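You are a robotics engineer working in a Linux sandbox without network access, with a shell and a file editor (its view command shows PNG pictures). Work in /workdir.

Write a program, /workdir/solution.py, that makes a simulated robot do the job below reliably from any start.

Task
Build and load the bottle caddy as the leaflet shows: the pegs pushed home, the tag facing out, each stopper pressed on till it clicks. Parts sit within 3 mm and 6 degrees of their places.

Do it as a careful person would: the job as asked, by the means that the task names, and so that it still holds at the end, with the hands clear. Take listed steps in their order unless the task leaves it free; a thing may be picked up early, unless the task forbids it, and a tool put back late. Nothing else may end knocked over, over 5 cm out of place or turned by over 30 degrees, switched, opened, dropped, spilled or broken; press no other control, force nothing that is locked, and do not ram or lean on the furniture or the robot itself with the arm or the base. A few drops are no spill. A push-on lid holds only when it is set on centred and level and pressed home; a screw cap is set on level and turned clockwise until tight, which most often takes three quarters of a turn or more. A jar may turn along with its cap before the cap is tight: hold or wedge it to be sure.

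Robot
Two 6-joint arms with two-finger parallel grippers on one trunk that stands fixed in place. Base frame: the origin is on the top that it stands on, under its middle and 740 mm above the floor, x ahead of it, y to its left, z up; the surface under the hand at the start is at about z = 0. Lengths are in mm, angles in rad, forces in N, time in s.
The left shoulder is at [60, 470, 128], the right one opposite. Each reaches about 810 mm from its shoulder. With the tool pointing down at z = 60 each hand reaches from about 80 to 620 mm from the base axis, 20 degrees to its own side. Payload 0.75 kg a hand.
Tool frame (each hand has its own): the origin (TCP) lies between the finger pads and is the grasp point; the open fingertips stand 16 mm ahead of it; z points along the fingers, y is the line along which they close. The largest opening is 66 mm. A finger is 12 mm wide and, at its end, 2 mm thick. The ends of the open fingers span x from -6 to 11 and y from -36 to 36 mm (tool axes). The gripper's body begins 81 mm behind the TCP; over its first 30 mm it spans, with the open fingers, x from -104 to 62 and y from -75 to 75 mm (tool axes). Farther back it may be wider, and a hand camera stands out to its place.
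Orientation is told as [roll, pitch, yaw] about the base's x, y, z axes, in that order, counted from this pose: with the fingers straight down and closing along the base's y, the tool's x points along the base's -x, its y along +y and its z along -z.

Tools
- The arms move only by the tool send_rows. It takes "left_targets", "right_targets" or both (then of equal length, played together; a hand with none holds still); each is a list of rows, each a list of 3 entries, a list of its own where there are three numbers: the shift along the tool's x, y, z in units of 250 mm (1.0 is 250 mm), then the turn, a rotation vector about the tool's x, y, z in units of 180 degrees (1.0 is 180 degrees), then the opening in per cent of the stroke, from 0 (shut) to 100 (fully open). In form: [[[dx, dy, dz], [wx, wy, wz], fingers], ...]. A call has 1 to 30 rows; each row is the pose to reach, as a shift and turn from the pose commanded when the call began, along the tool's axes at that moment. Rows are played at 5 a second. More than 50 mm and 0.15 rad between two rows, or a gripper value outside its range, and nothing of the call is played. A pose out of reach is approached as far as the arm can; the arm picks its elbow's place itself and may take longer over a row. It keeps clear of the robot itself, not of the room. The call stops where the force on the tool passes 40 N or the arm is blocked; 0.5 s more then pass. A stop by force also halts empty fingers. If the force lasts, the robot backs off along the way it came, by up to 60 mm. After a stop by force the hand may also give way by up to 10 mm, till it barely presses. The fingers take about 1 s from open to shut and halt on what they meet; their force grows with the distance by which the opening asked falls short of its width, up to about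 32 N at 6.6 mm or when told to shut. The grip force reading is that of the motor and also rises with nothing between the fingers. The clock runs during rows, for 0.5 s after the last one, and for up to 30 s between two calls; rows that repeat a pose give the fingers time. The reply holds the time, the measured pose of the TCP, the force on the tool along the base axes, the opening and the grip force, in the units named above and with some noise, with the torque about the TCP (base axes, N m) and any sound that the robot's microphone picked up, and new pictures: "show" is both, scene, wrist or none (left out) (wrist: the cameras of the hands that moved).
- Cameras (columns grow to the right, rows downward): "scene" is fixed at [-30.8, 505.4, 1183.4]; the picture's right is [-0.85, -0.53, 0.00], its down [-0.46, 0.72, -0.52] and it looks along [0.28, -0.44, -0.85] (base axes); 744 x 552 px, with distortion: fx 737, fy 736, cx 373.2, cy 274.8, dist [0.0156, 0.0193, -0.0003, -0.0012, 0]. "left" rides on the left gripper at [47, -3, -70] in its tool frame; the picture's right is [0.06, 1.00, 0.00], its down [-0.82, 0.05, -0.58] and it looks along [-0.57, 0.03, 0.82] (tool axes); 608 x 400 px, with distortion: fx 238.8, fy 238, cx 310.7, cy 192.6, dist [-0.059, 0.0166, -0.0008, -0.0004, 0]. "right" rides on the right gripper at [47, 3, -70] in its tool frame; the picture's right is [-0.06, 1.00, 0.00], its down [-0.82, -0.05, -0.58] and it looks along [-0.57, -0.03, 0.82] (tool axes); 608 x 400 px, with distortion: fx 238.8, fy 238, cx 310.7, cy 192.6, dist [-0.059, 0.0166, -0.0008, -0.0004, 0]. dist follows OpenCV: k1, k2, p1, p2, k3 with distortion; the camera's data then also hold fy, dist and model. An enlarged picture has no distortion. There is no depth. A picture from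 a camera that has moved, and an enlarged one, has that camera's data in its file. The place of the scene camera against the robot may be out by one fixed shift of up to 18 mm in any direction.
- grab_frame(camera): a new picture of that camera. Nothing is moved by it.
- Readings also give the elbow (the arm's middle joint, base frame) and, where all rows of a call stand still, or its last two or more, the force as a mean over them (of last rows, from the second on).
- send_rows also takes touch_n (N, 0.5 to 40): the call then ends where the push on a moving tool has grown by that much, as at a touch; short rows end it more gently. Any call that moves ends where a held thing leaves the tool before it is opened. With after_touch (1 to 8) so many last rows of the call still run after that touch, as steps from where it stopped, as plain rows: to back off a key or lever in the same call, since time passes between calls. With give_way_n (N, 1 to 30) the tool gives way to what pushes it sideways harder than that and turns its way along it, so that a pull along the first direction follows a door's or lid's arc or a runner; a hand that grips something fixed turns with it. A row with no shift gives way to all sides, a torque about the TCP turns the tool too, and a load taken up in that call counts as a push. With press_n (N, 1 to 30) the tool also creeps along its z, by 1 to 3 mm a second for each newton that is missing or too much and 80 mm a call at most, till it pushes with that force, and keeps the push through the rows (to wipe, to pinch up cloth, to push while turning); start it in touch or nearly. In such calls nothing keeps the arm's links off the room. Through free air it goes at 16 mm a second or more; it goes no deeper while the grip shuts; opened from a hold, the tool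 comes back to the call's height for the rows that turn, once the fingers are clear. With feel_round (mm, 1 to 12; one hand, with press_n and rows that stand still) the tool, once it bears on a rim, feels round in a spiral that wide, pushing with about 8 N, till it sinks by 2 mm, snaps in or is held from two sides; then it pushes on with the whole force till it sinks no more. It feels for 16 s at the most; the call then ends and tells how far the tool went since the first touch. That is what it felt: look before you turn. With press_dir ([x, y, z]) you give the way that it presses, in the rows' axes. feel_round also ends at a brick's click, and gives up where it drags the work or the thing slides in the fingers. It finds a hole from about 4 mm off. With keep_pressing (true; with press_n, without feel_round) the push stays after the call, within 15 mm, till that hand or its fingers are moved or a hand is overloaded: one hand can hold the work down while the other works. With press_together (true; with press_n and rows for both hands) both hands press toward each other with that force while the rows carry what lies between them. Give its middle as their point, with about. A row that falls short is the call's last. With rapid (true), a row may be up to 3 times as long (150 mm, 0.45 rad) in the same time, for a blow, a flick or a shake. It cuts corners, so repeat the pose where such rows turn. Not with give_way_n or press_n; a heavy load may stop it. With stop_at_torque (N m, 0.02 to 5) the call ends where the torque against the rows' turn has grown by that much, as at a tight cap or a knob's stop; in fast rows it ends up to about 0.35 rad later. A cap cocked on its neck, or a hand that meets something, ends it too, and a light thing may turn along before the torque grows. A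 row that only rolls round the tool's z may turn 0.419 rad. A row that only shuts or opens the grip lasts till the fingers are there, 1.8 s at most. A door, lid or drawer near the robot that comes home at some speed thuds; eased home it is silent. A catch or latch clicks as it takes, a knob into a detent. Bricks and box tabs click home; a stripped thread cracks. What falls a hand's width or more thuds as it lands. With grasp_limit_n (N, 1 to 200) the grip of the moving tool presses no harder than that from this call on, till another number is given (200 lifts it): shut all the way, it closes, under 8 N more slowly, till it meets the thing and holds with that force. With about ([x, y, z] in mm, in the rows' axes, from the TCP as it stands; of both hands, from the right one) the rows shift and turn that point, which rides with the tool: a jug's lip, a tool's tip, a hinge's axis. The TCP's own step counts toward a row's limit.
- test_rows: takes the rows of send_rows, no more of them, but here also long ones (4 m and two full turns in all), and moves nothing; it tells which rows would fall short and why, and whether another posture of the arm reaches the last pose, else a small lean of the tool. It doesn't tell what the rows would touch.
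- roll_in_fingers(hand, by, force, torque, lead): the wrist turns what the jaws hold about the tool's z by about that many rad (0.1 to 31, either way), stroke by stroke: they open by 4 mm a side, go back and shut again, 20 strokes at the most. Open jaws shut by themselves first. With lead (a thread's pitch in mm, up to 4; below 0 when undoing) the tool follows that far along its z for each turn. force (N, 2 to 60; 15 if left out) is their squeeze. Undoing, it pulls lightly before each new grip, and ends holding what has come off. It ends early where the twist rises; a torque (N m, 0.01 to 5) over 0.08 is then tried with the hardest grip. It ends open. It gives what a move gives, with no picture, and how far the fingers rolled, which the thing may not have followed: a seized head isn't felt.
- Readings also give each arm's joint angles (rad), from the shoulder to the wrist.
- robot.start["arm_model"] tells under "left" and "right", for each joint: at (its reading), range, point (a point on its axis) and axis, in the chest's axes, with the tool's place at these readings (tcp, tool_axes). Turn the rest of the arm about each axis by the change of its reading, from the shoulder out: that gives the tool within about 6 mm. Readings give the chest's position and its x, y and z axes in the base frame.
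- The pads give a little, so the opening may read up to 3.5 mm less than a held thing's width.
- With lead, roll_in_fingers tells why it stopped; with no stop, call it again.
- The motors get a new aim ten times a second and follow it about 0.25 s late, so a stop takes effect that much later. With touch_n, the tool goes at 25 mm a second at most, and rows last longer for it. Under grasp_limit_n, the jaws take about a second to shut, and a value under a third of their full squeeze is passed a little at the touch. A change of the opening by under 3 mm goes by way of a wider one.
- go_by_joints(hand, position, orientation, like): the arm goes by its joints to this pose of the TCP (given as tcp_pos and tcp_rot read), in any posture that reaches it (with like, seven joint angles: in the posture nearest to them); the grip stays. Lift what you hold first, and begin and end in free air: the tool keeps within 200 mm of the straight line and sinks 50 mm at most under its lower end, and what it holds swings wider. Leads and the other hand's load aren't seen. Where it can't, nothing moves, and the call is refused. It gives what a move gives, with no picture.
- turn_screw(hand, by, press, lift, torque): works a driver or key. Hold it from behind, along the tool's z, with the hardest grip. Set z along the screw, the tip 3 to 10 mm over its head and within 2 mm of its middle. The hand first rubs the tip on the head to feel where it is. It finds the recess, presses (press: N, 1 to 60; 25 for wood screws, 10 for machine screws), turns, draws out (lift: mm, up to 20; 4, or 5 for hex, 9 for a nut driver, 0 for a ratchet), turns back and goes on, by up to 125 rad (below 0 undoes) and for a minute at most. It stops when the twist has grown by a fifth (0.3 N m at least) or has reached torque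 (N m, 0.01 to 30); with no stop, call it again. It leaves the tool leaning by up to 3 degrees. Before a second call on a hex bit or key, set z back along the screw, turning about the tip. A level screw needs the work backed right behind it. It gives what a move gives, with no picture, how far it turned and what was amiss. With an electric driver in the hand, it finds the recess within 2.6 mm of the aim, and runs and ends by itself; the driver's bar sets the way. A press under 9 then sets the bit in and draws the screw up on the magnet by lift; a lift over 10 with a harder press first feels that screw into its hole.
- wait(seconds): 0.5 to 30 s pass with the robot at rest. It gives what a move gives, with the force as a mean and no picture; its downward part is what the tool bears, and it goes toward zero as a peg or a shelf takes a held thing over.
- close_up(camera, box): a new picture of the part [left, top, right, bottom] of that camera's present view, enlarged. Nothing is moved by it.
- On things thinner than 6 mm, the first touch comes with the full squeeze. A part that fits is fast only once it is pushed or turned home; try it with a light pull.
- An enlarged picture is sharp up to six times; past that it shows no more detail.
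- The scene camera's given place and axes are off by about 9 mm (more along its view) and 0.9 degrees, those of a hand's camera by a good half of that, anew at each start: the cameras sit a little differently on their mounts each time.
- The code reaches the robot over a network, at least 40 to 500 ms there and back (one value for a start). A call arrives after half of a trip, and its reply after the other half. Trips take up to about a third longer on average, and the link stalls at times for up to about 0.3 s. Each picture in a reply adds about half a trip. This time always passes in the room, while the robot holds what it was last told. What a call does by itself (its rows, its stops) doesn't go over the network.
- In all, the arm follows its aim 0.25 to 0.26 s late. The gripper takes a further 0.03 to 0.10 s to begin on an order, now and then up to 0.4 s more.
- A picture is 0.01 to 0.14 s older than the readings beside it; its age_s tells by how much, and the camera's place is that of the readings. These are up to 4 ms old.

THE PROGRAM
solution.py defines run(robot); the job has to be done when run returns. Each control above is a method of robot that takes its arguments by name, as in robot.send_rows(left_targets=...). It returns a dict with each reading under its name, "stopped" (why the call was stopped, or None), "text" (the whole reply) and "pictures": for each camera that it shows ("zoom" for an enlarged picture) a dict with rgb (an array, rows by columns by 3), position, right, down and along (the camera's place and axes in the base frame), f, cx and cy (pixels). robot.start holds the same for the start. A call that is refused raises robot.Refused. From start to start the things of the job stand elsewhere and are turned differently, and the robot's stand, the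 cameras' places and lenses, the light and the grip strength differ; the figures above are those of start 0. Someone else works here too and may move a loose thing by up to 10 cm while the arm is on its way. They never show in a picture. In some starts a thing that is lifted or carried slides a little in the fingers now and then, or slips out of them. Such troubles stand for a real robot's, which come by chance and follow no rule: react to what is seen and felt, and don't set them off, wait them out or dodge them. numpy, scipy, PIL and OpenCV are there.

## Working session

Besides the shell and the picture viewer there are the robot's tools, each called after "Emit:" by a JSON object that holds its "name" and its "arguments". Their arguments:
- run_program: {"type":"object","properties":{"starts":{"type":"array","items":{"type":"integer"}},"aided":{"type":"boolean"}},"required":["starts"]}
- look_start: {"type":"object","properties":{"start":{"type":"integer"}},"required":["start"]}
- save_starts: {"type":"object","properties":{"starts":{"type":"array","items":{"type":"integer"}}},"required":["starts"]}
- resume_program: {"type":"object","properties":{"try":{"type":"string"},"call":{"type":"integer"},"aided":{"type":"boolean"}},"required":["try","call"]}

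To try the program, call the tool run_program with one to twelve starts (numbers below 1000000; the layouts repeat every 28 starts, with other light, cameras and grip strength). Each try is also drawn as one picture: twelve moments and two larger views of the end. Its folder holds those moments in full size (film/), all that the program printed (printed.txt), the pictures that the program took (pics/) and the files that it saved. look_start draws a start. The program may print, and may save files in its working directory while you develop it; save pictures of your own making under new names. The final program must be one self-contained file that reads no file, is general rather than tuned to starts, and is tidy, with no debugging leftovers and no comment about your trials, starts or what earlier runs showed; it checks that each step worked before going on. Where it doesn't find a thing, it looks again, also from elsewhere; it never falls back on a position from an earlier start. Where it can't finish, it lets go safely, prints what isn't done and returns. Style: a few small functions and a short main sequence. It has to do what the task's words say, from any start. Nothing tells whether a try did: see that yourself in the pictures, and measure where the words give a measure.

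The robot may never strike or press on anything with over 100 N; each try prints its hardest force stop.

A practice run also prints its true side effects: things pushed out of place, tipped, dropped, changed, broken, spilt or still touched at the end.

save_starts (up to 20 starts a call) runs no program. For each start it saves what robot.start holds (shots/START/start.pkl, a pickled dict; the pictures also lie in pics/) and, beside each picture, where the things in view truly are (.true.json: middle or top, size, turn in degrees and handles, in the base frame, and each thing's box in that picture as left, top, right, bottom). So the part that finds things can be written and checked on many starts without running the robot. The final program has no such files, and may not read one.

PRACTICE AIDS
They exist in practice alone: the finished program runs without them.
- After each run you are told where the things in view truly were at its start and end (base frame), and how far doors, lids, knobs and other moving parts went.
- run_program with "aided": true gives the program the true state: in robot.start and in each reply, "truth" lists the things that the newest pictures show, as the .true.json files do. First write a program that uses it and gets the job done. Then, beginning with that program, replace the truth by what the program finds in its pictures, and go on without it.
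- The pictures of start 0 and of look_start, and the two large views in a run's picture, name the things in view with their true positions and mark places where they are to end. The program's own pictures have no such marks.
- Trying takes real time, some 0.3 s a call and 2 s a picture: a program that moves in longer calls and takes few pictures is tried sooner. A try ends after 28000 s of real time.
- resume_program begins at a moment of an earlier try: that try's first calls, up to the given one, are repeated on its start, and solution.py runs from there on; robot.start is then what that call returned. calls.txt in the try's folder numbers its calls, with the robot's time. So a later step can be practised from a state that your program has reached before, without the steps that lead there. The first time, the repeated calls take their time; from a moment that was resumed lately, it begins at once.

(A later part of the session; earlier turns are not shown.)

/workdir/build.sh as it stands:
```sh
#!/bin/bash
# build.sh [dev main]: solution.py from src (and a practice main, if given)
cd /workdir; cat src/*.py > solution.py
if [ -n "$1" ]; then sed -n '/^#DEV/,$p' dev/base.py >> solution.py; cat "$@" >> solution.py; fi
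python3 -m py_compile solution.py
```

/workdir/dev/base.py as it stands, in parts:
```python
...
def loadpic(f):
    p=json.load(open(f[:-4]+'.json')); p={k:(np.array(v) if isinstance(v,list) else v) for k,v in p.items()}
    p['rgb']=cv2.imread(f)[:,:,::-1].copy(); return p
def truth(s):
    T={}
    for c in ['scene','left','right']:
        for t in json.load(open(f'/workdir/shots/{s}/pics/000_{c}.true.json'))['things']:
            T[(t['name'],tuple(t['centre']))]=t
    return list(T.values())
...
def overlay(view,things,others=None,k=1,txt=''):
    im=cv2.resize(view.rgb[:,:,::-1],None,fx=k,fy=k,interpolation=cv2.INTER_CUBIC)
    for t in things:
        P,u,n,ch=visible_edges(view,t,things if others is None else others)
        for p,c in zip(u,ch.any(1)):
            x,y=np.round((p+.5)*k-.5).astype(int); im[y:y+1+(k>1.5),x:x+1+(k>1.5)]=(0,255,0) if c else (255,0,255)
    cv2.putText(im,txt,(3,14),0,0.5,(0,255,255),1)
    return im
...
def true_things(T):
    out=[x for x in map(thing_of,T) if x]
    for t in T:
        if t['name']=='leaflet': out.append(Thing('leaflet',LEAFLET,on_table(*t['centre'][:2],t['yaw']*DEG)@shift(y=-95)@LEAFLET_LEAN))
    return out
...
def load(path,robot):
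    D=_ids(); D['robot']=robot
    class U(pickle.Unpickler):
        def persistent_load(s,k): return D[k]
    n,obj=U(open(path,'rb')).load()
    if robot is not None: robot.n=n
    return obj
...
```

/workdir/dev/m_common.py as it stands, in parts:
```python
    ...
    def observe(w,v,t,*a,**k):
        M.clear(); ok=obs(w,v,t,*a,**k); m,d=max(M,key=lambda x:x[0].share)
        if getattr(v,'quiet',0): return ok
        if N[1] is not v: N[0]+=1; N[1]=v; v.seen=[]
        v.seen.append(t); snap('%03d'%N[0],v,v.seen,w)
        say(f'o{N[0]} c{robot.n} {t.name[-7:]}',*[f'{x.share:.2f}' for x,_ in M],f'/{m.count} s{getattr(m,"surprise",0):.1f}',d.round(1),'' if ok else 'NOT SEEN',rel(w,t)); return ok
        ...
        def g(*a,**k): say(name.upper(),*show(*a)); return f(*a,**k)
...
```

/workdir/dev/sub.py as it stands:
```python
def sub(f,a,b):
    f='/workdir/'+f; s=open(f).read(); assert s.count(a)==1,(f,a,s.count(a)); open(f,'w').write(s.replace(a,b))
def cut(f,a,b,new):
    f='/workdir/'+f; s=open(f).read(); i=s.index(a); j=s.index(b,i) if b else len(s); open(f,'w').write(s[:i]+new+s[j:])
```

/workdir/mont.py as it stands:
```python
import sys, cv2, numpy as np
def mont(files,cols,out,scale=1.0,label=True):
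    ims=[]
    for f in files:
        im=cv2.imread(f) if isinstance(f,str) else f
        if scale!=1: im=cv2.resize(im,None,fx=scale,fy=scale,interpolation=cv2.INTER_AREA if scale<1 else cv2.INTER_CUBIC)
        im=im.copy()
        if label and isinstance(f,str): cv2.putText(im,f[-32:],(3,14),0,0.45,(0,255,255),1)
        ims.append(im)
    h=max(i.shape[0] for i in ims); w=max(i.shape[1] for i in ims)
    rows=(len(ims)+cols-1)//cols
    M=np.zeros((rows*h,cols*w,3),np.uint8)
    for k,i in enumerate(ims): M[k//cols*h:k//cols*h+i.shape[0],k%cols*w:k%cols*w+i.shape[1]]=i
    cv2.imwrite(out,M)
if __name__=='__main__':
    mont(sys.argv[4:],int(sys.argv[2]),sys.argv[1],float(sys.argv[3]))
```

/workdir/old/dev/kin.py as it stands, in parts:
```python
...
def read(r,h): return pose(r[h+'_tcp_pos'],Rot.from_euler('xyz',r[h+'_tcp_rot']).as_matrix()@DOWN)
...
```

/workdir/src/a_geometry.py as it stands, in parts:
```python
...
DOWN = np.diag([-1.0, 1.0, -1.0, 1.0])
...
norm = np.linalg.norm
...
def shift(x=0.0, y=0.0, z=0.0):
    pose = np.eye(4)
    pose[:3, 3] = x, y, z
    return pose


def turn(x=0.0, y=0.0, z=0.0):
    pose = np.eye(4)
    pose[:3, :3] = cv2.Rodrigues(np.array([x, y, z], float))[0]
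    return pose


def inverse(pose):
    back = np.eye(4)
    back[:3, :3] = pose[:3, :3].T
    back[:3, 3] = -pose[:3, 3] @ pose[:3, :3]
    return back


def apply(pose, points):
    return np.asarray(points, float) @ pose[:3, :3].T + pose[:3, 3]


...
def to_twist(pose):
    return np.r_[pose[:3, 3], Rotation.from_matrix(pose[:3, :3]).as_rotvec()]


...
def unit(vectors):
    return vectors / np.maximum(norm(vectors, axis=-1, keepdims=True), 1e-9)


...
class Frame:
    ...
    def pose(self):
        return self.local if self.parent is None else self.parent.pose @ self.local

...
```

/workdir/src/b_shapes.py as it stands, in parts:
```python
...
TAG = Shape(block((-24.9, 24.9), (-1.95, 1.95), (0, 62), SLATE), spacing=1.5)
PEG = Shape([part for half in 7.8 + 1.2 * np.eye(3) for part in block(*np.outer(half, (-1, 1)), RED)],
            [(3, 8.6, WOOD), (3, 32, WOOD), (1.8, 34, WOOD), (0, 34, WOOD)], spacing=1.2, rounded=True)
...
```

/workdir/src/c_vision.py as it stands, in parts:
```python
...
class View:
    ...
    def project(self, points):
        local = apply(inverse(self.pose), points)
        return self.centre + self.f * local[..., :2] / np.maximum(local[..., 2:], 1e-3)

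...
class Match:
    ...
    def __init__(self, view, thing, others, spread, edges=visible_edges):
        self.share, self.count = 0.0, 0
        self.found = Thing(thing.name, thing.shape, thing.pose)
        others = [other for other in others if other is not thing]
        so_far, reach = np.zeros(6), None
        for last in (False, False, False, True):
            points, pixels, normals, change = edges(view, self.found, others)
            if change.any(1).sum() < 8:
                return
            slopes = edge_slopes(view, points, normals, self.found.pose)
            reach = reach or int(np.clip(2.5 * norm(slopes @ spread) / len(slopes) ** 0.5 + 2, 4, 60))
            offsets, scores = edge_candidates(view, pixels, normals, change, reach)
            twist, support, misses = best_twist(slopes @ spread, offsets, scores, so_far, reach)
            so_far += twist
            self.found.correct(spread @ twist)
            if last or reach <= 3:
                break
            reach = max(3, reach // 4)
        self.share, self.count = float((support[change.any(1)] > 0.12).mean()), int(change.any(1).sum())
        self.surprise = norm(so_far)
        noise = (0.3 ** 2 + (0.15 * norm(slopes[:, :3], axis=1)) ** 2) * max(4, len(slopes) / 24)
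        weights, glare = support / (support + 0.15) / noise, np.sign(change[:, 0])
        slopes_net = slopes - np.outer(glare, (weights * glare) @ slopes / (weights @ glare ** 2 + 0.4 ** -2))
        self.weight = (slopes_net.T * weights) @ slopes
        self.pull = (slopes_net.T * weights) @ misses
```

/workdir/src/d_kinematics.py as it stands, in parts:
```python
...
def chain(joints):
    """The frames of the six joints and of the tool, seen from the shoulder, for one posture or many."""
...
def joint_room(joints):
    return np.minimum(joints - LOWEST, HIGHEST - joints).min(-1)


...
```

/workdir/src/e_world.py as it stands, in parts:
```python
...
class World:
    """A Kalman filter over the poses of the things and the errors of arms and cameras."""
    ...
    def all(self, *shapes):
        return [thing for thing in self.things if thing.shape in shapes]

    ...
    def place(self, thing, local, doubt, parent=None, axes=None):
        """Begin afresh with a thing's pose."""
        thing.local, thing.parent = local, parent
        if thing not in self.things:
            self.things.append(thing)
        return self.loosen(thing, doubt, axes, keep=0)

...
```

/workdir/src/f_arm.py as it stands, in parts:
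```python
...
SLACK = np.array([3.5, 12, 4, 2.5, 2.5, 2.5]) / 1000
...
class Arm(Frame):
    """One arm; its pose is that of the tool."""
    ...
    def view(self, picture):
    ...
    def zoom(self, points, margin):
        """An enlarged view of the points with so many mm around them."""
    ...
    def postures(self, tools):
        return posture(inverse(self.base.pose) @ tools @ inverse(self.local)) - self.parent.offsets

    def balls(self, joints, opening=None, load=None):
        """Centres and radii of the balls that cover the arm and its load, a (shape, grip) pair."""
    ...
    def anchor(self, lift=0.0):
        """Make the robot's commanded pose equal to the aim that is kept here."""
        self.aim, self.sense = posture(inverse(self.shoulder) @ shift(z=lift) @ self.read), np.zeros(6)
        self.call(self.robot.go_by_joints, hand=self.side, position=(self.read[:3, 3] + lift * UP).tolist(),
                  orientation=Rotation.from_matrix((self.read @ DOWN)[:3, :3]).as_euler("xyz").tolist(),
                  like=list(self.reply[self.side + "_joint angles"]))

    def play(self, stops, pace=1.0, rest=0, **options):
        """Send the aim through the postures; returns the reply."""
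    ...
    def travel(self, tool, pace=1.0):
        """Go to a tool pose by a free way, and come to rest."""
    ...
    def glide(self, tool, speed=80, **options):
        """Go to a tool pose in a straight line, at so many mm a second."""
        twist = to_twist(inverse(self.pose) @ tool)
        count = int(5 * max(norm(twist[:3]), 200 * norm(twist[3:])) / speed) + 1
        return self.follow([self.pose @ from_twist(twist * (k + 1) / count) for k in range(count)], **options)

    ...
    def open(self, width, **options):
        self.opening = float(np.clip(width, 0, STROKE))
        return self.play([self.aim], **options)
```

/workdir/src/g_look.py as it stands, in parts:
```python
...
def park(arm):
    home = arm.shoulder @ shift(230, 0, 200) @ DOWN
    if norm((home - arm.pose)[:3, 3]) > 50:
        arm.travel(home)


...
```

```bash
cd /workdir; grep -h KEYS runs/015*/log.txt | head -3; for s in 29 41 42 51; do echo "## $s"; grep -E "^(==|RESULT|TROUBLE|SHIFT|PUT|MOVED)|NOT SEEN|EXTRA" runs/015_start$s/log.txt | cut -c1-170; done; sed -n '/^== 2/,$p' runs/015_start41/log.txt
```

```text
KEYS {"left joints allow a turn about the tool's z of": [2.618, -3.491]}
KEYS {'left_mean force': [-0.03, -0.65, 3.95], 'right_mean force': [3.98, 0.52, 3.23]}
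KEYS {"right joints allow a turn about the tool's z of": [1.571, -4.363]}
## 29
== 0 22 cpu 6
RESULT cross divider [ -0.2 0.1 -0.2 -0.1 0.7 180. ] []
== 1 72 cpu 11
RESULT handle board [ -0.8 0.3 -0.1 0.2 -0.1 179.9] []
== 2 110 cpu 14
SHIFT_CADDY left [ 71. -59. 85.] [-8. 13. 16.]
c153 F [ 18. -18. -2.] rel [ 0.8 -4.9 -16.9 -2.5 0.3 0.3] EXTRA left hand out of reach, approached as far as the arm can: row 1 (row 1: the arm would meet the other arm; 
c154 F [ 17. -16. -2.] rel [ 1. -5. -16.8 -2.5 0.3 0.3] EXTRA left hand out of reach, approached as far as the arm can: row 1 (row 1: the arm would meet the other arm; sh
c155 F [ 17. -16. -2.] rel [ 1. -5.1 -16.8 -2.5 0.3 0.3] EXTRA left hand out of reach, approached as far as the arm can: row 1 (row 1: the arm would meet the other arm; s
c156 F [ 16. -15. -3.] rel [ 1. -5.2 -16.7 -2.6 0.3 0.3] EXTRA left hand out of reach, approached as far as the arm can: row 1 (row 1: the arm would meet the other arm; s
c157 F [ 15. -14. -4.] rel [ 1. -5.3 -16.7 -2.6 0.3 0.2] EXTRA left hand out of reach, approached as far as the arm can: row 1 (row 1: the arm would meet the other arm; s
c158 F [ 15. -14. -4.] rel [ 0.9 -5.4 -16.6 -2.6 0.3 0.2] EXTRA left hand out of reach, approached as far as the arm can: row 1 (row 1: the arm would meet the other arm; 
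c159 F [ 13. -13. -3.] rel [ 0.9 -5.5 -16.5 -2.6 0.3 0.2] EXTRA left hand out of reach, approached as far as the arm can: row 1 (row 1: the arm would meet the other arm; 
c160 F [ 14. -12. -4.] rel [ 0.9 -5.5 -16.5 -2.6 0.3 0.2] EXTRA left hand out of reach, approached as far as the arm can: row 1 (row 1: the arm would meet the other arm; 
c161 F [ 13. -11. -4.] rel [ 0.9 -5.6 -16.4 -2.6 0.3 0.2] EXTRA left hand out of reach, approached as far as the arm can: row 1 (row 1: the arm would meet the other arm; 
c162 F [ 13. -11. -4.] rel [ 0.9 -5.6 -16.4 -2.6 0.3 0.2] EXTRA left hand out of reach, approached as far as the arm can: row 1 (row 1: the arm would meet the other arm; 
c163 F [13. -9. -4.] rel [ 0.8 -5.6 -16.4 -2.6 0.3 0.2] EXTRA left hand out of reach, approached as far as the arm can: row 1 (row 1: the arm would meet the other arm; sh
c164 F [12. -9. -5.] rel [ 0.8 -5.7 -16.4 -2.6 0.3 0.2] EXTRA left hand out of reach, approached as far as the arm can: row 1 (row 1: the arm would meet the other arm; sh
c165 F [12. -9. -5.] rel [ 0.8 -5.7 -16.4 -2.6 0.3 0.2] EXTRA left hand out of reach, approached as far as the arm can: row 1 (row 1: the arm would meet the other arm; sh
c166 F [11. -8. -5.] rel [ 0.8 -5.9 -16.3 -2.6 0.3 0.2] EXTRA left hand out of reach, approached as far as the arm can: row 1 (row 1: the arm would meet the other arm; sh
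c167 F [11. -8. -5.] rel [ 0.8 -5.9 -16.3 -2.6 0.3 0.2] EXTRA left hand out of reach, approached as far as the arm can: row 1 (row 1: the arm would meet the other arm; sh
c168 F [11. -8. -4.] rel [ 0.8 -5.9 -16.2 -2.6 0.3 0.2] EXTRA left hand out of reach, approached as far as the arm can: row 1 (row 1: the arm would meet the other arm; sh
c169 F [10. -7. -6.] rel [ 0.8 -6. -16.2 -2.6 0.3 0.2] EXTRA left hand out of reach, approached as far as the arm can: row 1 (row 1: the arm would meet the other arm; sho
c170 F [10. -7. -5.] rel [ 0.8 -6. -16.1 -2.6 0.3 0.2] EXTRA left hand out of reach, approached as far as the arm can: row 1 (row 1: the arm would meet the other arm; sho
c171 F [10. -6. -7.] rel [ 0.7 -6. -16.1 -2.6 0.3 0.2] EXTRA left hand out of reach, approached as far as the arm can: row 1 (row 1: the arm would meet the other arm; sho
c172 F [10. -7. -5.] rel [ 0.7 -6. -16. -2.6 0.3 0.2] EXTRA left hand out of reach, approached as far as the arm can: row 1 (row 1: the arm would meet the other arm; shor
c173 F [ 8. -3. -8.] rel [ 0.7 -6.1 -16. -2.6 0.3 0.2] EXTRA left hand out of reach, approached as far as the arm can: row 1 (row 1: the arm would meet the other arm; sho
c175 F [ 4. -2. -7.]  EXTRA left hand out of reach, approached as far as the arm can: row 5 (row 5: the arm would meet the other arm; short by 9.0 mm and 0.0 rad)
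o34 c177 ing peg 0.08 /120 s1.9 [ 0.5 -4.4 10.7 0.3 -0.2 0.1] NOT SEEN 
o35 c178 ing peg 0.35 /72 s1.6 [-1.1 0.2 -6.3 2.8 -0.2 -0.9] NOT SEEN 
o36 c181 ing peg 0.14 /92 s0.6 [ 0.3 0.7 -3.6 -0.4 -0.1 0.1] NOT SEEN 
o37 c184 ing peg 0.01 /117 s0.2 [-0.3 -0.6 0.1 0.1 -0. -0. ] NOT SEEN 
RESULT locking peg [ 0.7 -6.1 -16. -2.6 0.3 0.2] []
== 3 184 cpu 21
c240 F [-10. 11. -10.] rel [ 2.3 -0.6 -27.7 1. -0.4 -0. ] EXTRA left hand out of reach, approached as far as the arm can: row 24 (row 24: the arm would meet the other arm
c242 F [-11. 7. -9.] rel [ 2.2 -1.5 -29.7 1.1 -0.4 -0.2] EXTRA left hand out of reach, approached as far as the arm can: row 1 (row 1: the arm would meet the other arm; s
c244 F [-11. 7. -9.] rel [ 2.2 -1.5 -30. 1.2 -0.4 -0.2] EXTRA left hand out of reach, approached as far as the arm can: row 1 (row 1: the arm would meet the other arm; sh
c246 F [-11. 6. -10.] rel [ 2.3 -1.8 -30.2 1.1 -0.4 -0.4] EXTRA left hand out of reach, approached as far as the arm can: row 1 (row 1: the arm would meet the other arm; 
c247 F [-11. 7. -11.] rel [ 2.3 -1.9 -30.1 1.1 -0.4 -0.4] EXTRA left hand out of reach, approached as far as the arm can: row 1 (row 1: the arm would meet the other arm; 
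c248 F [-10. 7. -12.] rel [ 2.3 -1.9 -30.1 1.1 -0.3 -0.4] EXTRA left hand out of reach, approached as far as the arm can: row 1 (row 1: the arm would meet the other arm; 
c249 F [-11. 7. -11.] rel [ 2.3 -2. -30. 1.1 -0.3 -0.4] EXTRA left hand out of reach, approached as far as the arm can: row 1 (row 1: the arm would meet the other arm; sh
c250 F [-10. 6. -10.] rel [ 2.3 -2.1 -29.9 1.1 -0.3 -0.4] EXTRA left hand out of reach, approached as far as the arm can: row 1 (row 1: the arm would meet the other arm; 
c251 F [-11. 6. -11.] rel [ 2.3 -2.1 -29.8 1.1 -0.3 -0.4] EXTRA left hand out of reach, approached as far as the arm can: row 1 (row 1: the arm would meet the other arm; 
c252 F [-10. 5. -10.] rel [ 2.3 -2.2 -29.8 0.9 -0.3 -0.4] EXTRA left hand out of reach, approached as far as the arm can: row 1 (row 1: the arm would meet the other arm; 
c254 F [-10. 4. -9.] rel [ 2.3 -1.9 -30.1 1. -0.3 -0.5] EXTRA left hand out of reach, approached as far as the arm can: row 1 (row 1: the arm would meet the other arm; sh
c256 F [-11. 4. -11.] rel [ 2.3 -2.1 -30.2 1. -0.3 -0.4] EXTRA left hand out of reach, approached as far as the arm can: row 1 (row 1: the arm would meet the other arm; s
c258 F [-11. 4. -10.] rel [ 2.3 -2. -30.1 1. -0.3 -0.4] EXTRA left hand out of reach, approached as far as the arm can: row 1 (row 1: the arm would meet the other arm; sh
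c259 F [-11. 3. -10.] rel [ 2.3 -2.1 -30. 1. -0.3 -0.4] EXTRA left hand out of reach, approached as far as the arm can: row 1 (row 1: the arm would meet the other arm; sh
c260 F [-11. 2. -9.] rel [ 2.3 -2.2 -30. 1. -0.3 -0.4] EXTRA left hand out of reach, approached as far as the arm can: row 1 (row 1: the arm would meet the other arm; sho
c261 F [-10. 2. -9.] rel [ 2.3 -2.2 -30. 1. -0.3 -0.4] EXTRA left hand out of reach, approached as far as the arm can: row 1 (row 1: the arm would meet the other arm; sho
c262 F [-10. 1. -11.] rel [ 2.3 -2.2 -29.9 1. -0.3 -0.4] EXTRA left hand out of reach, approached as far as the arm can: row 1 (row 1: the arm would meet the other arm; s
c263 F [-10. 2. -8.] rel [ 2.2 -2.3 -29.8 1. -0.3 -0.4] EXTRA left hand out of reach, approached as far as the arm can: row 1 (row 1: the arm would meet the other arm; sh
c264 F [-11. 1. -9.] rel [ 2.2 -2.4 -29.8 1. -0.3 -0.4] EXTRA left hand out of reach, approached as far as the arm can: row 1 (row 1: the arm would meet the other arm; sh
c266 F [-10. 2. -9.] rel [ 2.2 -2.7 -30.4 1. -0.3 -0.5] EXTRA left hand out of reach, approached as far as the arm can: row 1 (row 1: the arm would meet the other arm; sh
TROUBLE the peg doesn't find its hole
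## 41
== 0 22 cpu 7
RESULT cross divider [ -0.9 0.2 -0.5 -0.2 -0.3 -180. ] []
== 1 51 cpu 9
RESULT handle board [ 0.7 0.5 -0.1 0. 0.1 -180. ] []
== 2 85 cpu 11
## 42
== 0 22 cpu 6
SHIFT_CADDY right [21. 72. 59.] [ 2. 13. 19.]
RESULT cross divider [ 0. 0.6 -0.6 -0.3 0.1 0.1] []
== 1 70 cpu 12
RESULT handle board [ -0.3 0.4 0.5 -0. -0.2 179.8] []
== 2 114 cpu 15
SHIFT_CADDY right [71. 59. 85.] [-24. -14. -22.]
PUT_DOWN left locking peg [141. 50. 9.] 6.123233995736766e-17
RESULT locking peg [ 5.8 -0.3 0.1 0. -2.7 2. ] []
== 3 199 cpu 20
RESULT locking peg [ 3.4 -1. -2.1 -0.7 0.5 0.3] []
== 4 249 cpu 24
SHIFT_CADDY right [71. 59. 85.] [-9. 3. 18.]
o54 c277 alk tag 0.56 /43 s1.7 [ 0.1 -0.2 -0. 0.2 -0. 0.4] NOT SEEN rel [ -1.3 -12.1 64.5 0.7 -0.5 -0.5]
RESULT chalk tag [-3. -2.1 1.5 -0.3 0.3 -0.1] []
== 5 290 cpu 29
o60 c303 e caddy 0.00 0.00 /0 s0.0 [0. 0. 0. 0. 0. 0.] NOT SEEN 
o62 c312 bottle 0.25 0.44 /211 s3.0 [ 4.2 -9.3 6.7 -4.9 -5.8 0.5] NOT SEEN rel [ 2.5 -0.9 87.6 -1.5 0. -0.6]
TROUBLE the small brown bottle isn't seen at the bottle caddy
## 51
== 0 22 cpu 6
RESULT cross divider [-0.3 -0.4 -0.2 0.2 -0.1 -0.1] []
== 1 55 cpu 8
RESULT handle board [ 1. 1. 1. -0. -0.1 0.1] []
== 2 92 cpu 10
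RESULT locking peg [ 2.6 0.5 -0.1 -0.6 -0.5 -0. ] []
== 3 147 cpu 13
PUT_DOWN left small green bottle [261. 371. 0.] 1.0
PUT_DOWN left locking peg [412. 23. 9.] 6.123233995736766e-17
== 2 85 cpu 11
o15 c89 ing peg 0.83 0.83 0.82 /127 s1.8 [ 1.4 1.1 1.4 0.2 -0.2 -0.2]  
settle 0.6 in 0
c92 F [-2. 2. 4.] 
o16 c94 ing peg 0.88 /77 s2.3 [ 3.1 0.1 2.7 -0.3 -2.1 0. ]  rel [ 34.2 108. -67.8 -139.5 0. 2.8]
left locking peg 17.0 sag [ -1. -16. -21. -2. 4. 4.]
o17 c97 e caddy 0.93 /102 s1.8 [ 1.7 2.1 0.3 0.1 0. -0.2]  
o18 c99 e caddy 0.86 0.86 /105 s1.1 [0.7 1. 0.5 0.1 0.1 0. ]  
o18 c99 ing peg 0.86 0.96 /74 s1.5 [-5.9 0.2 0.2 -0.9 6.1 0.5]  rel [ -9.4 -1.8 -59.9 -1. 5.7 0.6]
o19 c101 e caddy 0.92 /332 s1.0 [-0.9 0. -0.1 -0. -0. -0. ]  
settle 0.9 in 2
KEYS {'right_still pressing with': 20}
c105 F [ 2. 4. 28.] 
o20 c106 e caddy 0.98 /99 s0.1 [-0.1 0.1 -0. -0. 0. 0.1]  
o20 c106 ing peg 0.83 0.83 /42 s4.2 [ 6.4 -0.3 0.5 0.9 -3. -0.6]  rel [ -1.6 -1.1 -59.5 0.1 -0.3 -0.8]
o21 c108 e caddy 0.98 /102 s0.5 [ 0.1 0.4 0. 0. -0. -0. ]  
o21 c108 ing peg 0.83 0.83 /41 s0.4 [ 0.2 0. 0.2 0.1 -0.6 -0.1]  rel [ 2.8 -2.1 -29.4 0.2 -0.1 -0.3]
settle 0.3 in 3
c112 F [-9. 11. -1.] rel [ 0.8 -0.2 -23.2 0.4 0.4 0. ]
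o22 c113 e caddy 0.94 /98 s0.9 [-0.6 0.1 -0.1 -0. 0. -0. ]  
o22 c113 ing peg 0.82 0.88 /42 s0.6 [ 0.1 0.1 -0.1 -0.1 5.1 -0.3]  rel [ 0.7 1.1 -22.1 0.2 1.2 -0.3]
o23 c114 e caddy 0.93 /99 s0.3 [-0. 0. -0. -0. 0. -0.]  
o23 c114 ing peg 0.86 /43 s0.8 [ 0.4 0.1 0.6 -0. 1.8 -0.2]  rel [ 0.5 0.8 -19.8 0. 1.9 -0.4]
c115 F [-10. 20. -0.] rel [ 1.1 6.6 -13. 0.7 1.7 -0.1]
c116 F [-1. 12. 4.] rel [ 1.4 7.7 -12. 0.4 1.5 0.1]
c117 F [-2. 14. 1.] rel [ 1.4 7.5 -11.6 0.2 1.4 -0. ]
c118 F [ 1. 14. 2.] rel [ 1.5 7.3 -11.2 -0.1 1.3 -0. ]
c119 F [ 6. 12. 2.] rel [ 1.6 7.4 -10.4 -0.4 1.2 -0.1]
c120 F [ 4. 12. 3.] rel [ 1.7 7.4 -10. -0.7 1.2 -0.1]
c121 F [ 6. 14. 2.] rel [ 1.6 6.8 -9.6 -1. 1.1 -0.2]
c122 F [ 6. 16. 2.] rel [ 1.6 6.6 -9.4 -1.2 1.1 -0.2]
c123 F [ 7. 18. -2.] rel [ 1.7 6.4 -9.2 -1.3 1.2 -0.2]
c124 F [ 6. 18. -1.] rel [ 1.7 6.5 -9. -1.3 1.2 -0.3]
c125 F [ 6. 21. -3.] rel [ 1.6 6.4 -8.9 -1.4 1.2 -0.3]
c126 F [-4. 5. -3.] rel [ 1.4 6.3 -10.5 -1.2 1.3 -0.2]
c127 F [-2. 3. -3.] rel [ 1.3 6.7 -10.8 -1. 1.3 -0.2]
```

```bash
cd /workdir && rm -f v/a.png && d=runs/015_start41; e=runs/015_start42; python3 mont.py v/a.png 3 0.8 $d/o_016.png $d/o_018.png $d/o_023.png $e/o_061.png $e/o_062.png $e/o_054.png; sed -n '/^== 5/,$p' $e/log.txt
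```

```text
== 5 290 cpu 29
o58 c295 bottle 0.89 /137 s3.0 [ 0.3 -0.8 2.6 0.1 0.1 0. ]  
settle 0.7 in 0
c298 F [0. 0. 5.] 
o59 c300 bottle 0.93 /85 s1.6 [-0.8 2.4 0.4 1.4 1.1 -0. ]  rel [ 10.3 195.1 14.5 -1. -0.4 -9.5]
right small brown bottle 28.5 sag [ -3. -15. -16. 5. 2. 2.]
o60 c303 e caddy 0.00 0.00 /0 s0.0 [0. 0. 0. 0. 0. 0.] NOT SEEN 
o61 c306 e caddy 0.95 /288 s0.7 [ 0. 0.5 0.1 0.1 -0.2 -0.2]  
o61 c306 bottle 0.79 0.88 /201 s1.4 [ 16.6 -10.6 2.3 -4.5 -7.8 -0.1]  rel [ 11.1 1.7 113.3 8.2 -0.6 0.1]
settle 2.3 in 4
o62 c312 e caddy 0.94 /284 s0.6 [-0.2 0.6 0. 0.1 -0. -0. ]  
o62 c312 bottle 0.25 0.44 /211 s3.0 [ 4.2 -9.3 6.7 -4.9 -5.8 0.5] NOT SEEN rel [ 2.5 -0.9 87.6 -1.5 0. -0.6]
TROUBLE the small brown bottle isn't seen at the bottle caddy
```

View /workdir/v/a.png

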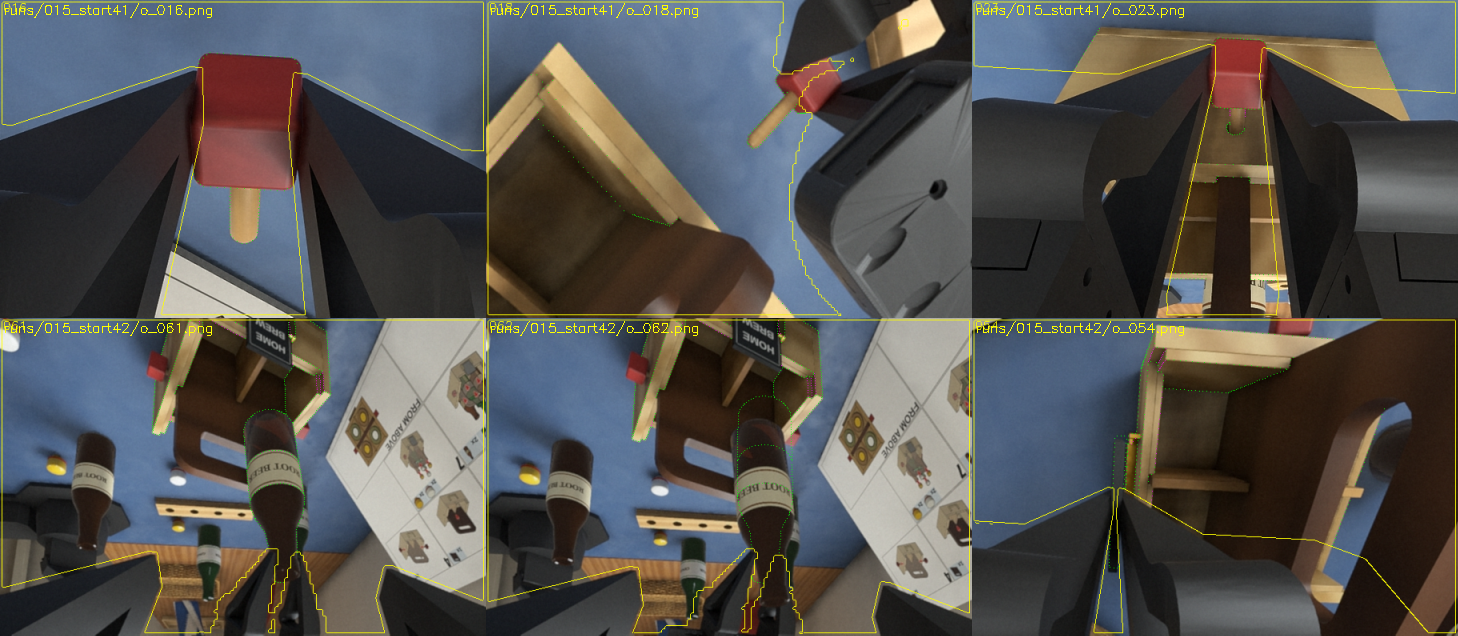

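```bash
cd /workdir && rm -f v/a.png && e=runs/015_start42; ls $e/pics | tail -6; ls $e/film; tail -n 12 $e/calls.txt; python3 - <<'E'
import cv2,numpy as np
e='/workdir/runs/015_start42/'
a=[cv2.resize((255*(cv2.imread(e+f'o_0{n}.png')[60:400,200:460]/255)**.6).astype(np.uint8),None,fx=2,fy=2) for n in (61,62)]
cv2.imwrite('/workdir/v/a.png',np.hstack(a))
E
```

```text
346_zoom.json
346_zoom.png
349_zoom.json
349_zoom.png
355_zoom.json
355_zoom.png
00_0s.png
01_23s.png
02_60s.png
03_86s.png
04_113s.png
05_149s.png
06_193s.png
07_249s.png
08_309s.png
09_387s.png
10_482s.png
11_576s.png
301 562.4 s send_rows
302 564.5 s send_rows
303 564.7 s close_up
304 568.6 s send_rows
305 570.1 s send_rows
306 570.2 s close_up
307 572.4 s send_rows
308 573.3 s send_rows
309 574.2 s send_rows
310 575.1 s send_rows
311 576.0 s send_rows
312 576.2 s close_up
```

View /workdir/v/a.png

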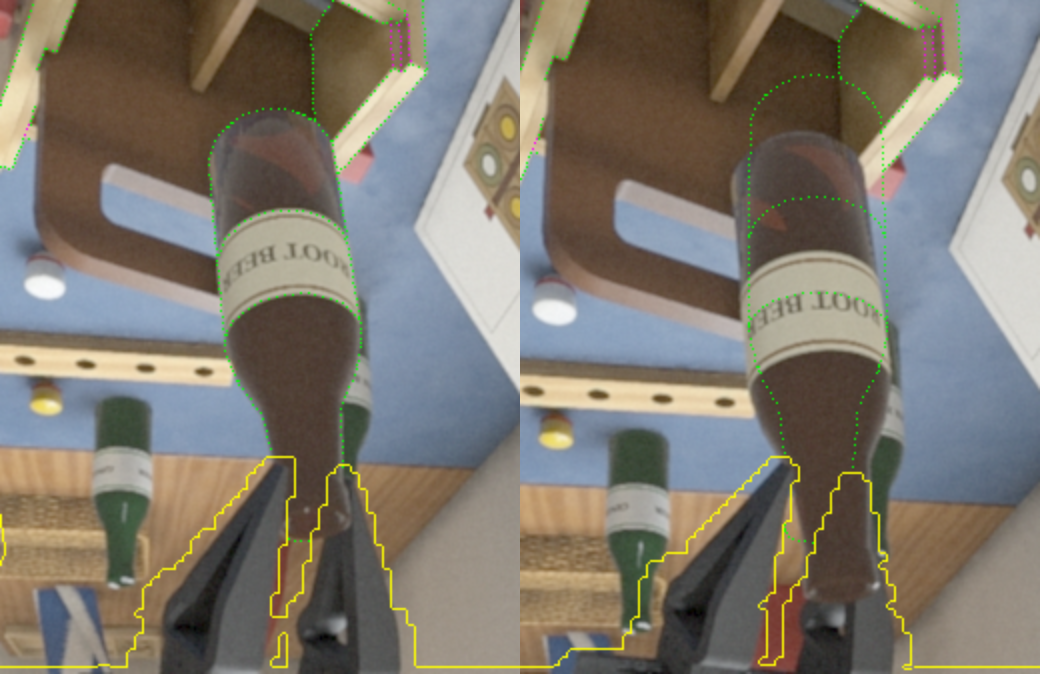

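```bash
cd /workdir && rm -f v/a.png && python3 - <<'E'
import cv2,numpy as np
e='/workdir/runs/015_start42/'
f=cv2.imread(e+'film.png'); print(f.shape); g=cv2.imread(e+'film/11_576s.png'); print(g.shape)
h=f.shape[0]
a=f[int(h*0.55):]
b=np.hstack([cv2.imread(e+f'o_0{n}.png') for n in (59,60)])
b=cv2.resize(b,(a.shape[1],int(b.shape[0]*a.shape[1]/b.shape[1])))
cv2.imwrite('/workdir/v/a.png',cv2.resize(np.vstack([a,b]),None,fx=.8,fy=.8,interpolation=cv2.INTER_AREA))
E
```

```text
(1000, 1280, 3)
(400, 640, 3)
```

View /workdir/v/a.png

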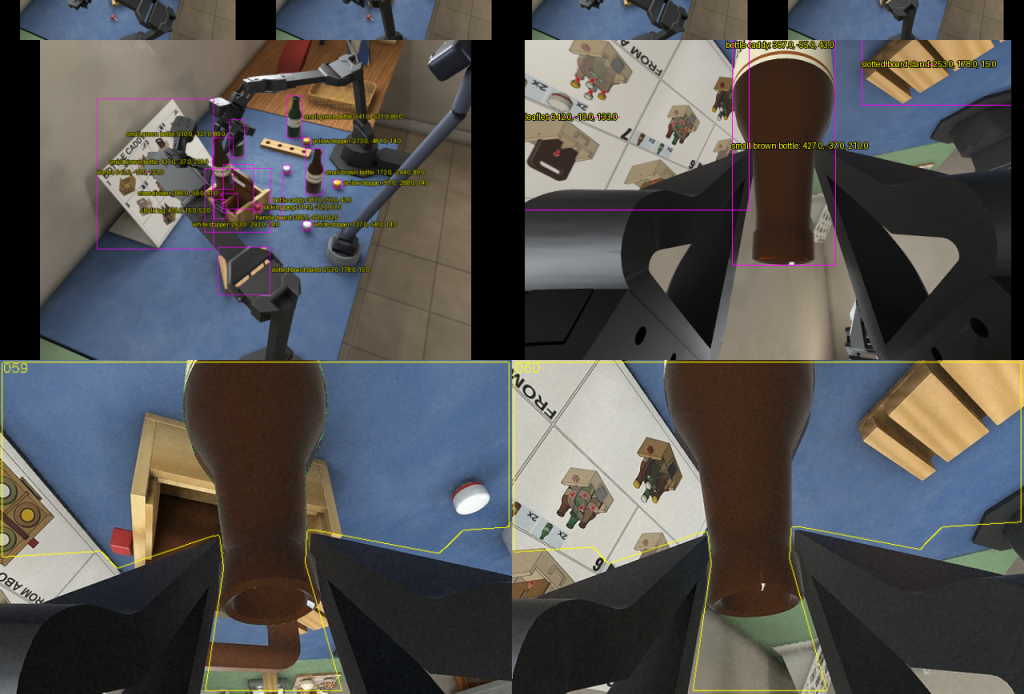

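```bash
cd /workdir && cat > dev/t2.py <<'E'
exec(open('/workdir/dev/base.py').read())
print([ (t['name'],t['size']) for t in truth(3) if 'peg' in t['name'] or 'stopper' in t['name'] or 'bottle' in t['name']][:9])
d='/workdir/runs/015_start41/'
w,(L,R)=load(d+'step2.ck',None)
Z=sorted(glob.glob(d+'pics/*zoom.png'))
ims=[]
v=L.view(loadpic(Z[14])); peg=min(w.all(PEG),key=lambda p:norm(p.middle-L.pose[:3,3]))
w.observe(v,peg,(3,3,0,0,0,3)); print(peg.pose[:3,3],apply(inverse(peg.pose),v.pose[:3,3]))
def crop(v,t,k):
    p=v.project(t.corners); lo=np.maximum(p.min(0)-15,0).astype(int); hi=(p.max(0)+15).astype(int); k=700/(hi-lo).max()
    im=overlay(v,[t],w.things,k)[int(lo[1]*k):int(hi[1]*k),int(lo[0]*k):int(hi[0]*k)]
    return np.pad(im,((0,704-im.shape[0]),(0,0),(0,0)))
ims.append(crop(v,peg,3))
for a,n in ((L,15),(R,17)):
    im=cv2.imread(d+f'o_{n+1:03d}.png'); im=im[50:320,225:395] if a is L else im[50:200,310:460]; k=700/im.shape[0]
    im=cv2.resize(im,None,fx=k,fy=k); ims.append(np.pad(im,((0,704-im.shape[0]),(0,0),(0,0))))
cv2.imwrite('v/a.png',np.hstack(ims))
E
rm -f v/a.png; python3 dev/t2.py
```

```text
[('bottle caddy', [156.0, 162.0, 86.0]), ('locking peg', [43.0, 18.0, 18.0]), ('locking peg', [43.0, 18.0, 18.0]), ('small brown bottle', [55.0, 55.0, 178.0]), ('small brown bottle', [55.0, 55.0, 178.0]), ('small green bottle', [55.0, 55.0, 178.0]), ('small green bottle', [55.0, 55.0, 178.0]), ('yellow stopper', [28.0, 28.0, 28.0]), ('yellow stopper', [28.0, 28.0, 28.0])]
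[445.63 166.25   9.35] [-146.81    2.5   -90.5 ]
```

View /workdir/v/a.png

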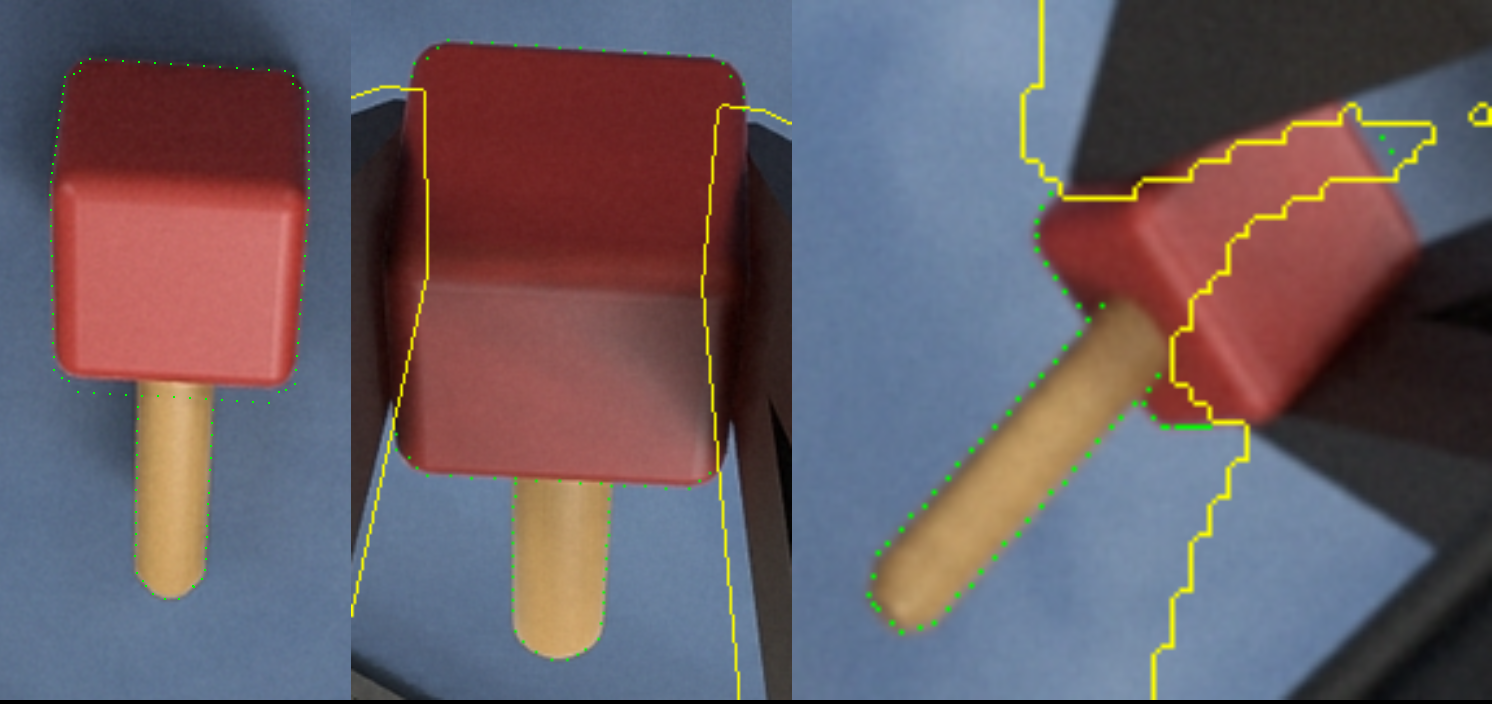

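```bash
cd /workdir && cat > /tmp/e.py <<'E'
exec(open('/workdir/dev/sub.py').read())
sub('src/b_shapes.py','7.8 + 1.2 * np.eye(3)','7.45 + 1.3 * np.eye(3)')
sub('src/c_vision.py','''        noise = (0.3 ** 2 + (0.15 * norm(slopes[:, :3], axis=1)) ** 2) * max(4, len(slopes) / 24)
        weights, glare = support / (support + 0.15) / noise, np.sign(change[:, 0])
        slopes_net = slopes - np.outer(glare, (weights * glare) @ slopes / (weights @ glare ** 2 + 0.4 ** -2))''','''        noise = 0.3 ** 2 + (0.15 * norm(slopes[:, :3], axis=1)) ** 2
        weights, glare = support / (support + 0.15) / noise / max(4, len(slopes) / 24), np.sign(change[:, 0])
        slopes_net = slopes - np.outer(glare, (weights * glare) @ slopes / (weights @ glare ** 2 + 0.6 / noise.mean()))''')
E
python3 /tmp/e.py; cat > dev/m_gap.py <<'E'
def run(robot):
    w=World(); L,R=Arm(robot,'left',w),Arm(robot,'right',w); L.partner,R.partner=R,L
    for t in true_things(robot.start['truth']): w.place(t,t.pose,1)
    for a in(L,R):
        a.anchor(); a.glide(shift(*(a.shoulder[:2,3]+unit((a.pose-a.shoulder)[:2,3])*380),330)@DOWN,200)
    park(L);park(R)
    rng=np.random.default_rng(int(abs(robot.start['left_tcp_pos'][0])*10)); log=[]; K=[]
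    def rand(a,c,s):
        while 1:
            T=shift(*(c+rng.uniform(-1,1,3)*s))@turn(*rng.normal(size=2)*.45)@turn(z=rng.uniform(-3.2,3.2))@DOWN
            if joint_room(a.postures(T))>0.05: return T
    for k in range(6):
        A,B=(L,R) if k%2 else (R,L); park(B)
        A.travel(rand(A,np.array([260,0,270]),(60,60,30)))
        for j in range(10):
            r=A.play([A.aim+rng.normal(size=6)*SLACK*1.3],rest=2); K.append((k,A.aim,A.joints,r[A.side+'_mean force'],r[A.side+'_moment']))
        n=0
        while n<22:
            g=B.postures(rand(B,A.pose[:3,3],(120,120,90))); path=np.linspace(B.aim,g,200)
            c,rr=B.balls(path); t,s=A.balls(A.joints); gap=(norm(c[:,:,None]-t,axis=-1)-s-rr[:,None]).min((1,2))
            if gap.min()>-15 or gap[0]<130: continue
            path=np.r_[np.linspace(B.aim,path[np.argmax(gap<100)],5)[1:-1],np.linspace(path[np.argmax(gap<100)],path[np.argmax(gap<-15)],27)]
            tws=[to_twist(inverse(chain(B.aim)[6])@chain(q)[6]) for q in path]
            try: r=robot.test_rows(**{B.side+'_targets':[[(t[:3]/250).tolist(),(t[3:]/np.pi).tolist(),100] for t in tws]})
            except robot.Refused as e: r={'text':'refused '+str(e)}
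            log.append((A.side,A.aim,A.joints,path,r['text'])); n+=1
    print(log[0][-1][:500]); pickle.dump((log,K),open('gap.pkl','wb'))
E
./build.sh dev/m_gap.py
```

```text
(no output)
```

Emit:
{"name": "run_program", "arguments": {"starts": [13], "aided": true}}

```text
start 13: the program ran to its end; ended at 167 s after 212 calls; force stops 0; side effects: none; picture: runs/016_start13/film.png
truly, at the start (base frame, mm): bottle caddy middle [318.0, 27.0, 43.0], turned -97.0 degrees; cross divider middle [374.0, 309.0, 41.0], turned -28.0 degrees; handle board middle [423.0, 283.0, 92.0], turned -118.0 degrees; chalk tag middle [331.0, 333.0, 39.0], turned -118.0 degrees; locking peg middle [205.0, 287.0, 9.0], turned 90.0 degrees; locking peg middle [457.0, 173.0, 9.0], turned 43.0 degrees; small brown bottle middle [311.0, -115.0, 89.0], turned 38.0 degrees; small brown bottle middle [185.0, -137.0, 89.0], turned 24.0 degrees; small green bottle middle [81.0, -159.0, 89.0], turned 12.0 degrees; small green bottle middle [121.0, 32.0, 89.0], turned 23.0 degrees; yellow stopper middle [390.0, -148.0, 14.0], turned 13.0 degrees; yellow stopper middle [415.0, -440.0, 14.0], turned -7.0 degrees; white stopper middle [388.0, -455.0, 14.0], turned 162.0 degrees; white stopper middle [466.0, -102.0, 14.0], turned -46.0 degrees; leaflet middle [618.0, 140.0, 133.0], turned -91.0 degrees; slotted board stand middle [379.0, 307.0, 15.0], turned -118.0 degrees
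truly, at the end (base frame, mm): bottle caddy middle [318.0, 27.0, 43.0], turned -97.0 degrees; cross divider middle [374.0, 309.0, 41.0], turned -28.0 degrees; handle board middle [423.0, 283.0, 92.0], turned -118.0 degrees; chalk tag middle [331.0, 333.0, 39.0], turned -118.0 degrees; locking peg middle [205.0, 287.0, 9.0], turned 90.0 degrees; locking peg middle [457.0, 173.0, 9.0], turned 43.0 degrees; small brown bottle middle [311.0, -115.0, 89.0], turned 38.0 degrees; small brown bottle middle [185.0, -137.0, 89.0], turned 24.0 degrees; small green bottle middle [81.0, -159.0, 89.0], turned 12.0 degrees; small green bottle middle [121.0, 32.0, 89.0], turned 23.0 degrees; yellow stopper middle [390.0, -148.0, 14.0], turned 13.0 degrees; yellow stopper middle [415.0, -440.0, 14.0], turned -7.0 degrees; white stopper middle [388.0, -455.0, 14.0], turned 162.0 degrees; white stopper middle [466.0, -102.0, 14.0], turned -46.0 degrees; slotted board stand middle [379.0, 307.0, 15.0], turned -118.0 degrees; stopper block middle [439.0, -350.0, 8.0], turned -72.0 degrees
every row is in reach
```

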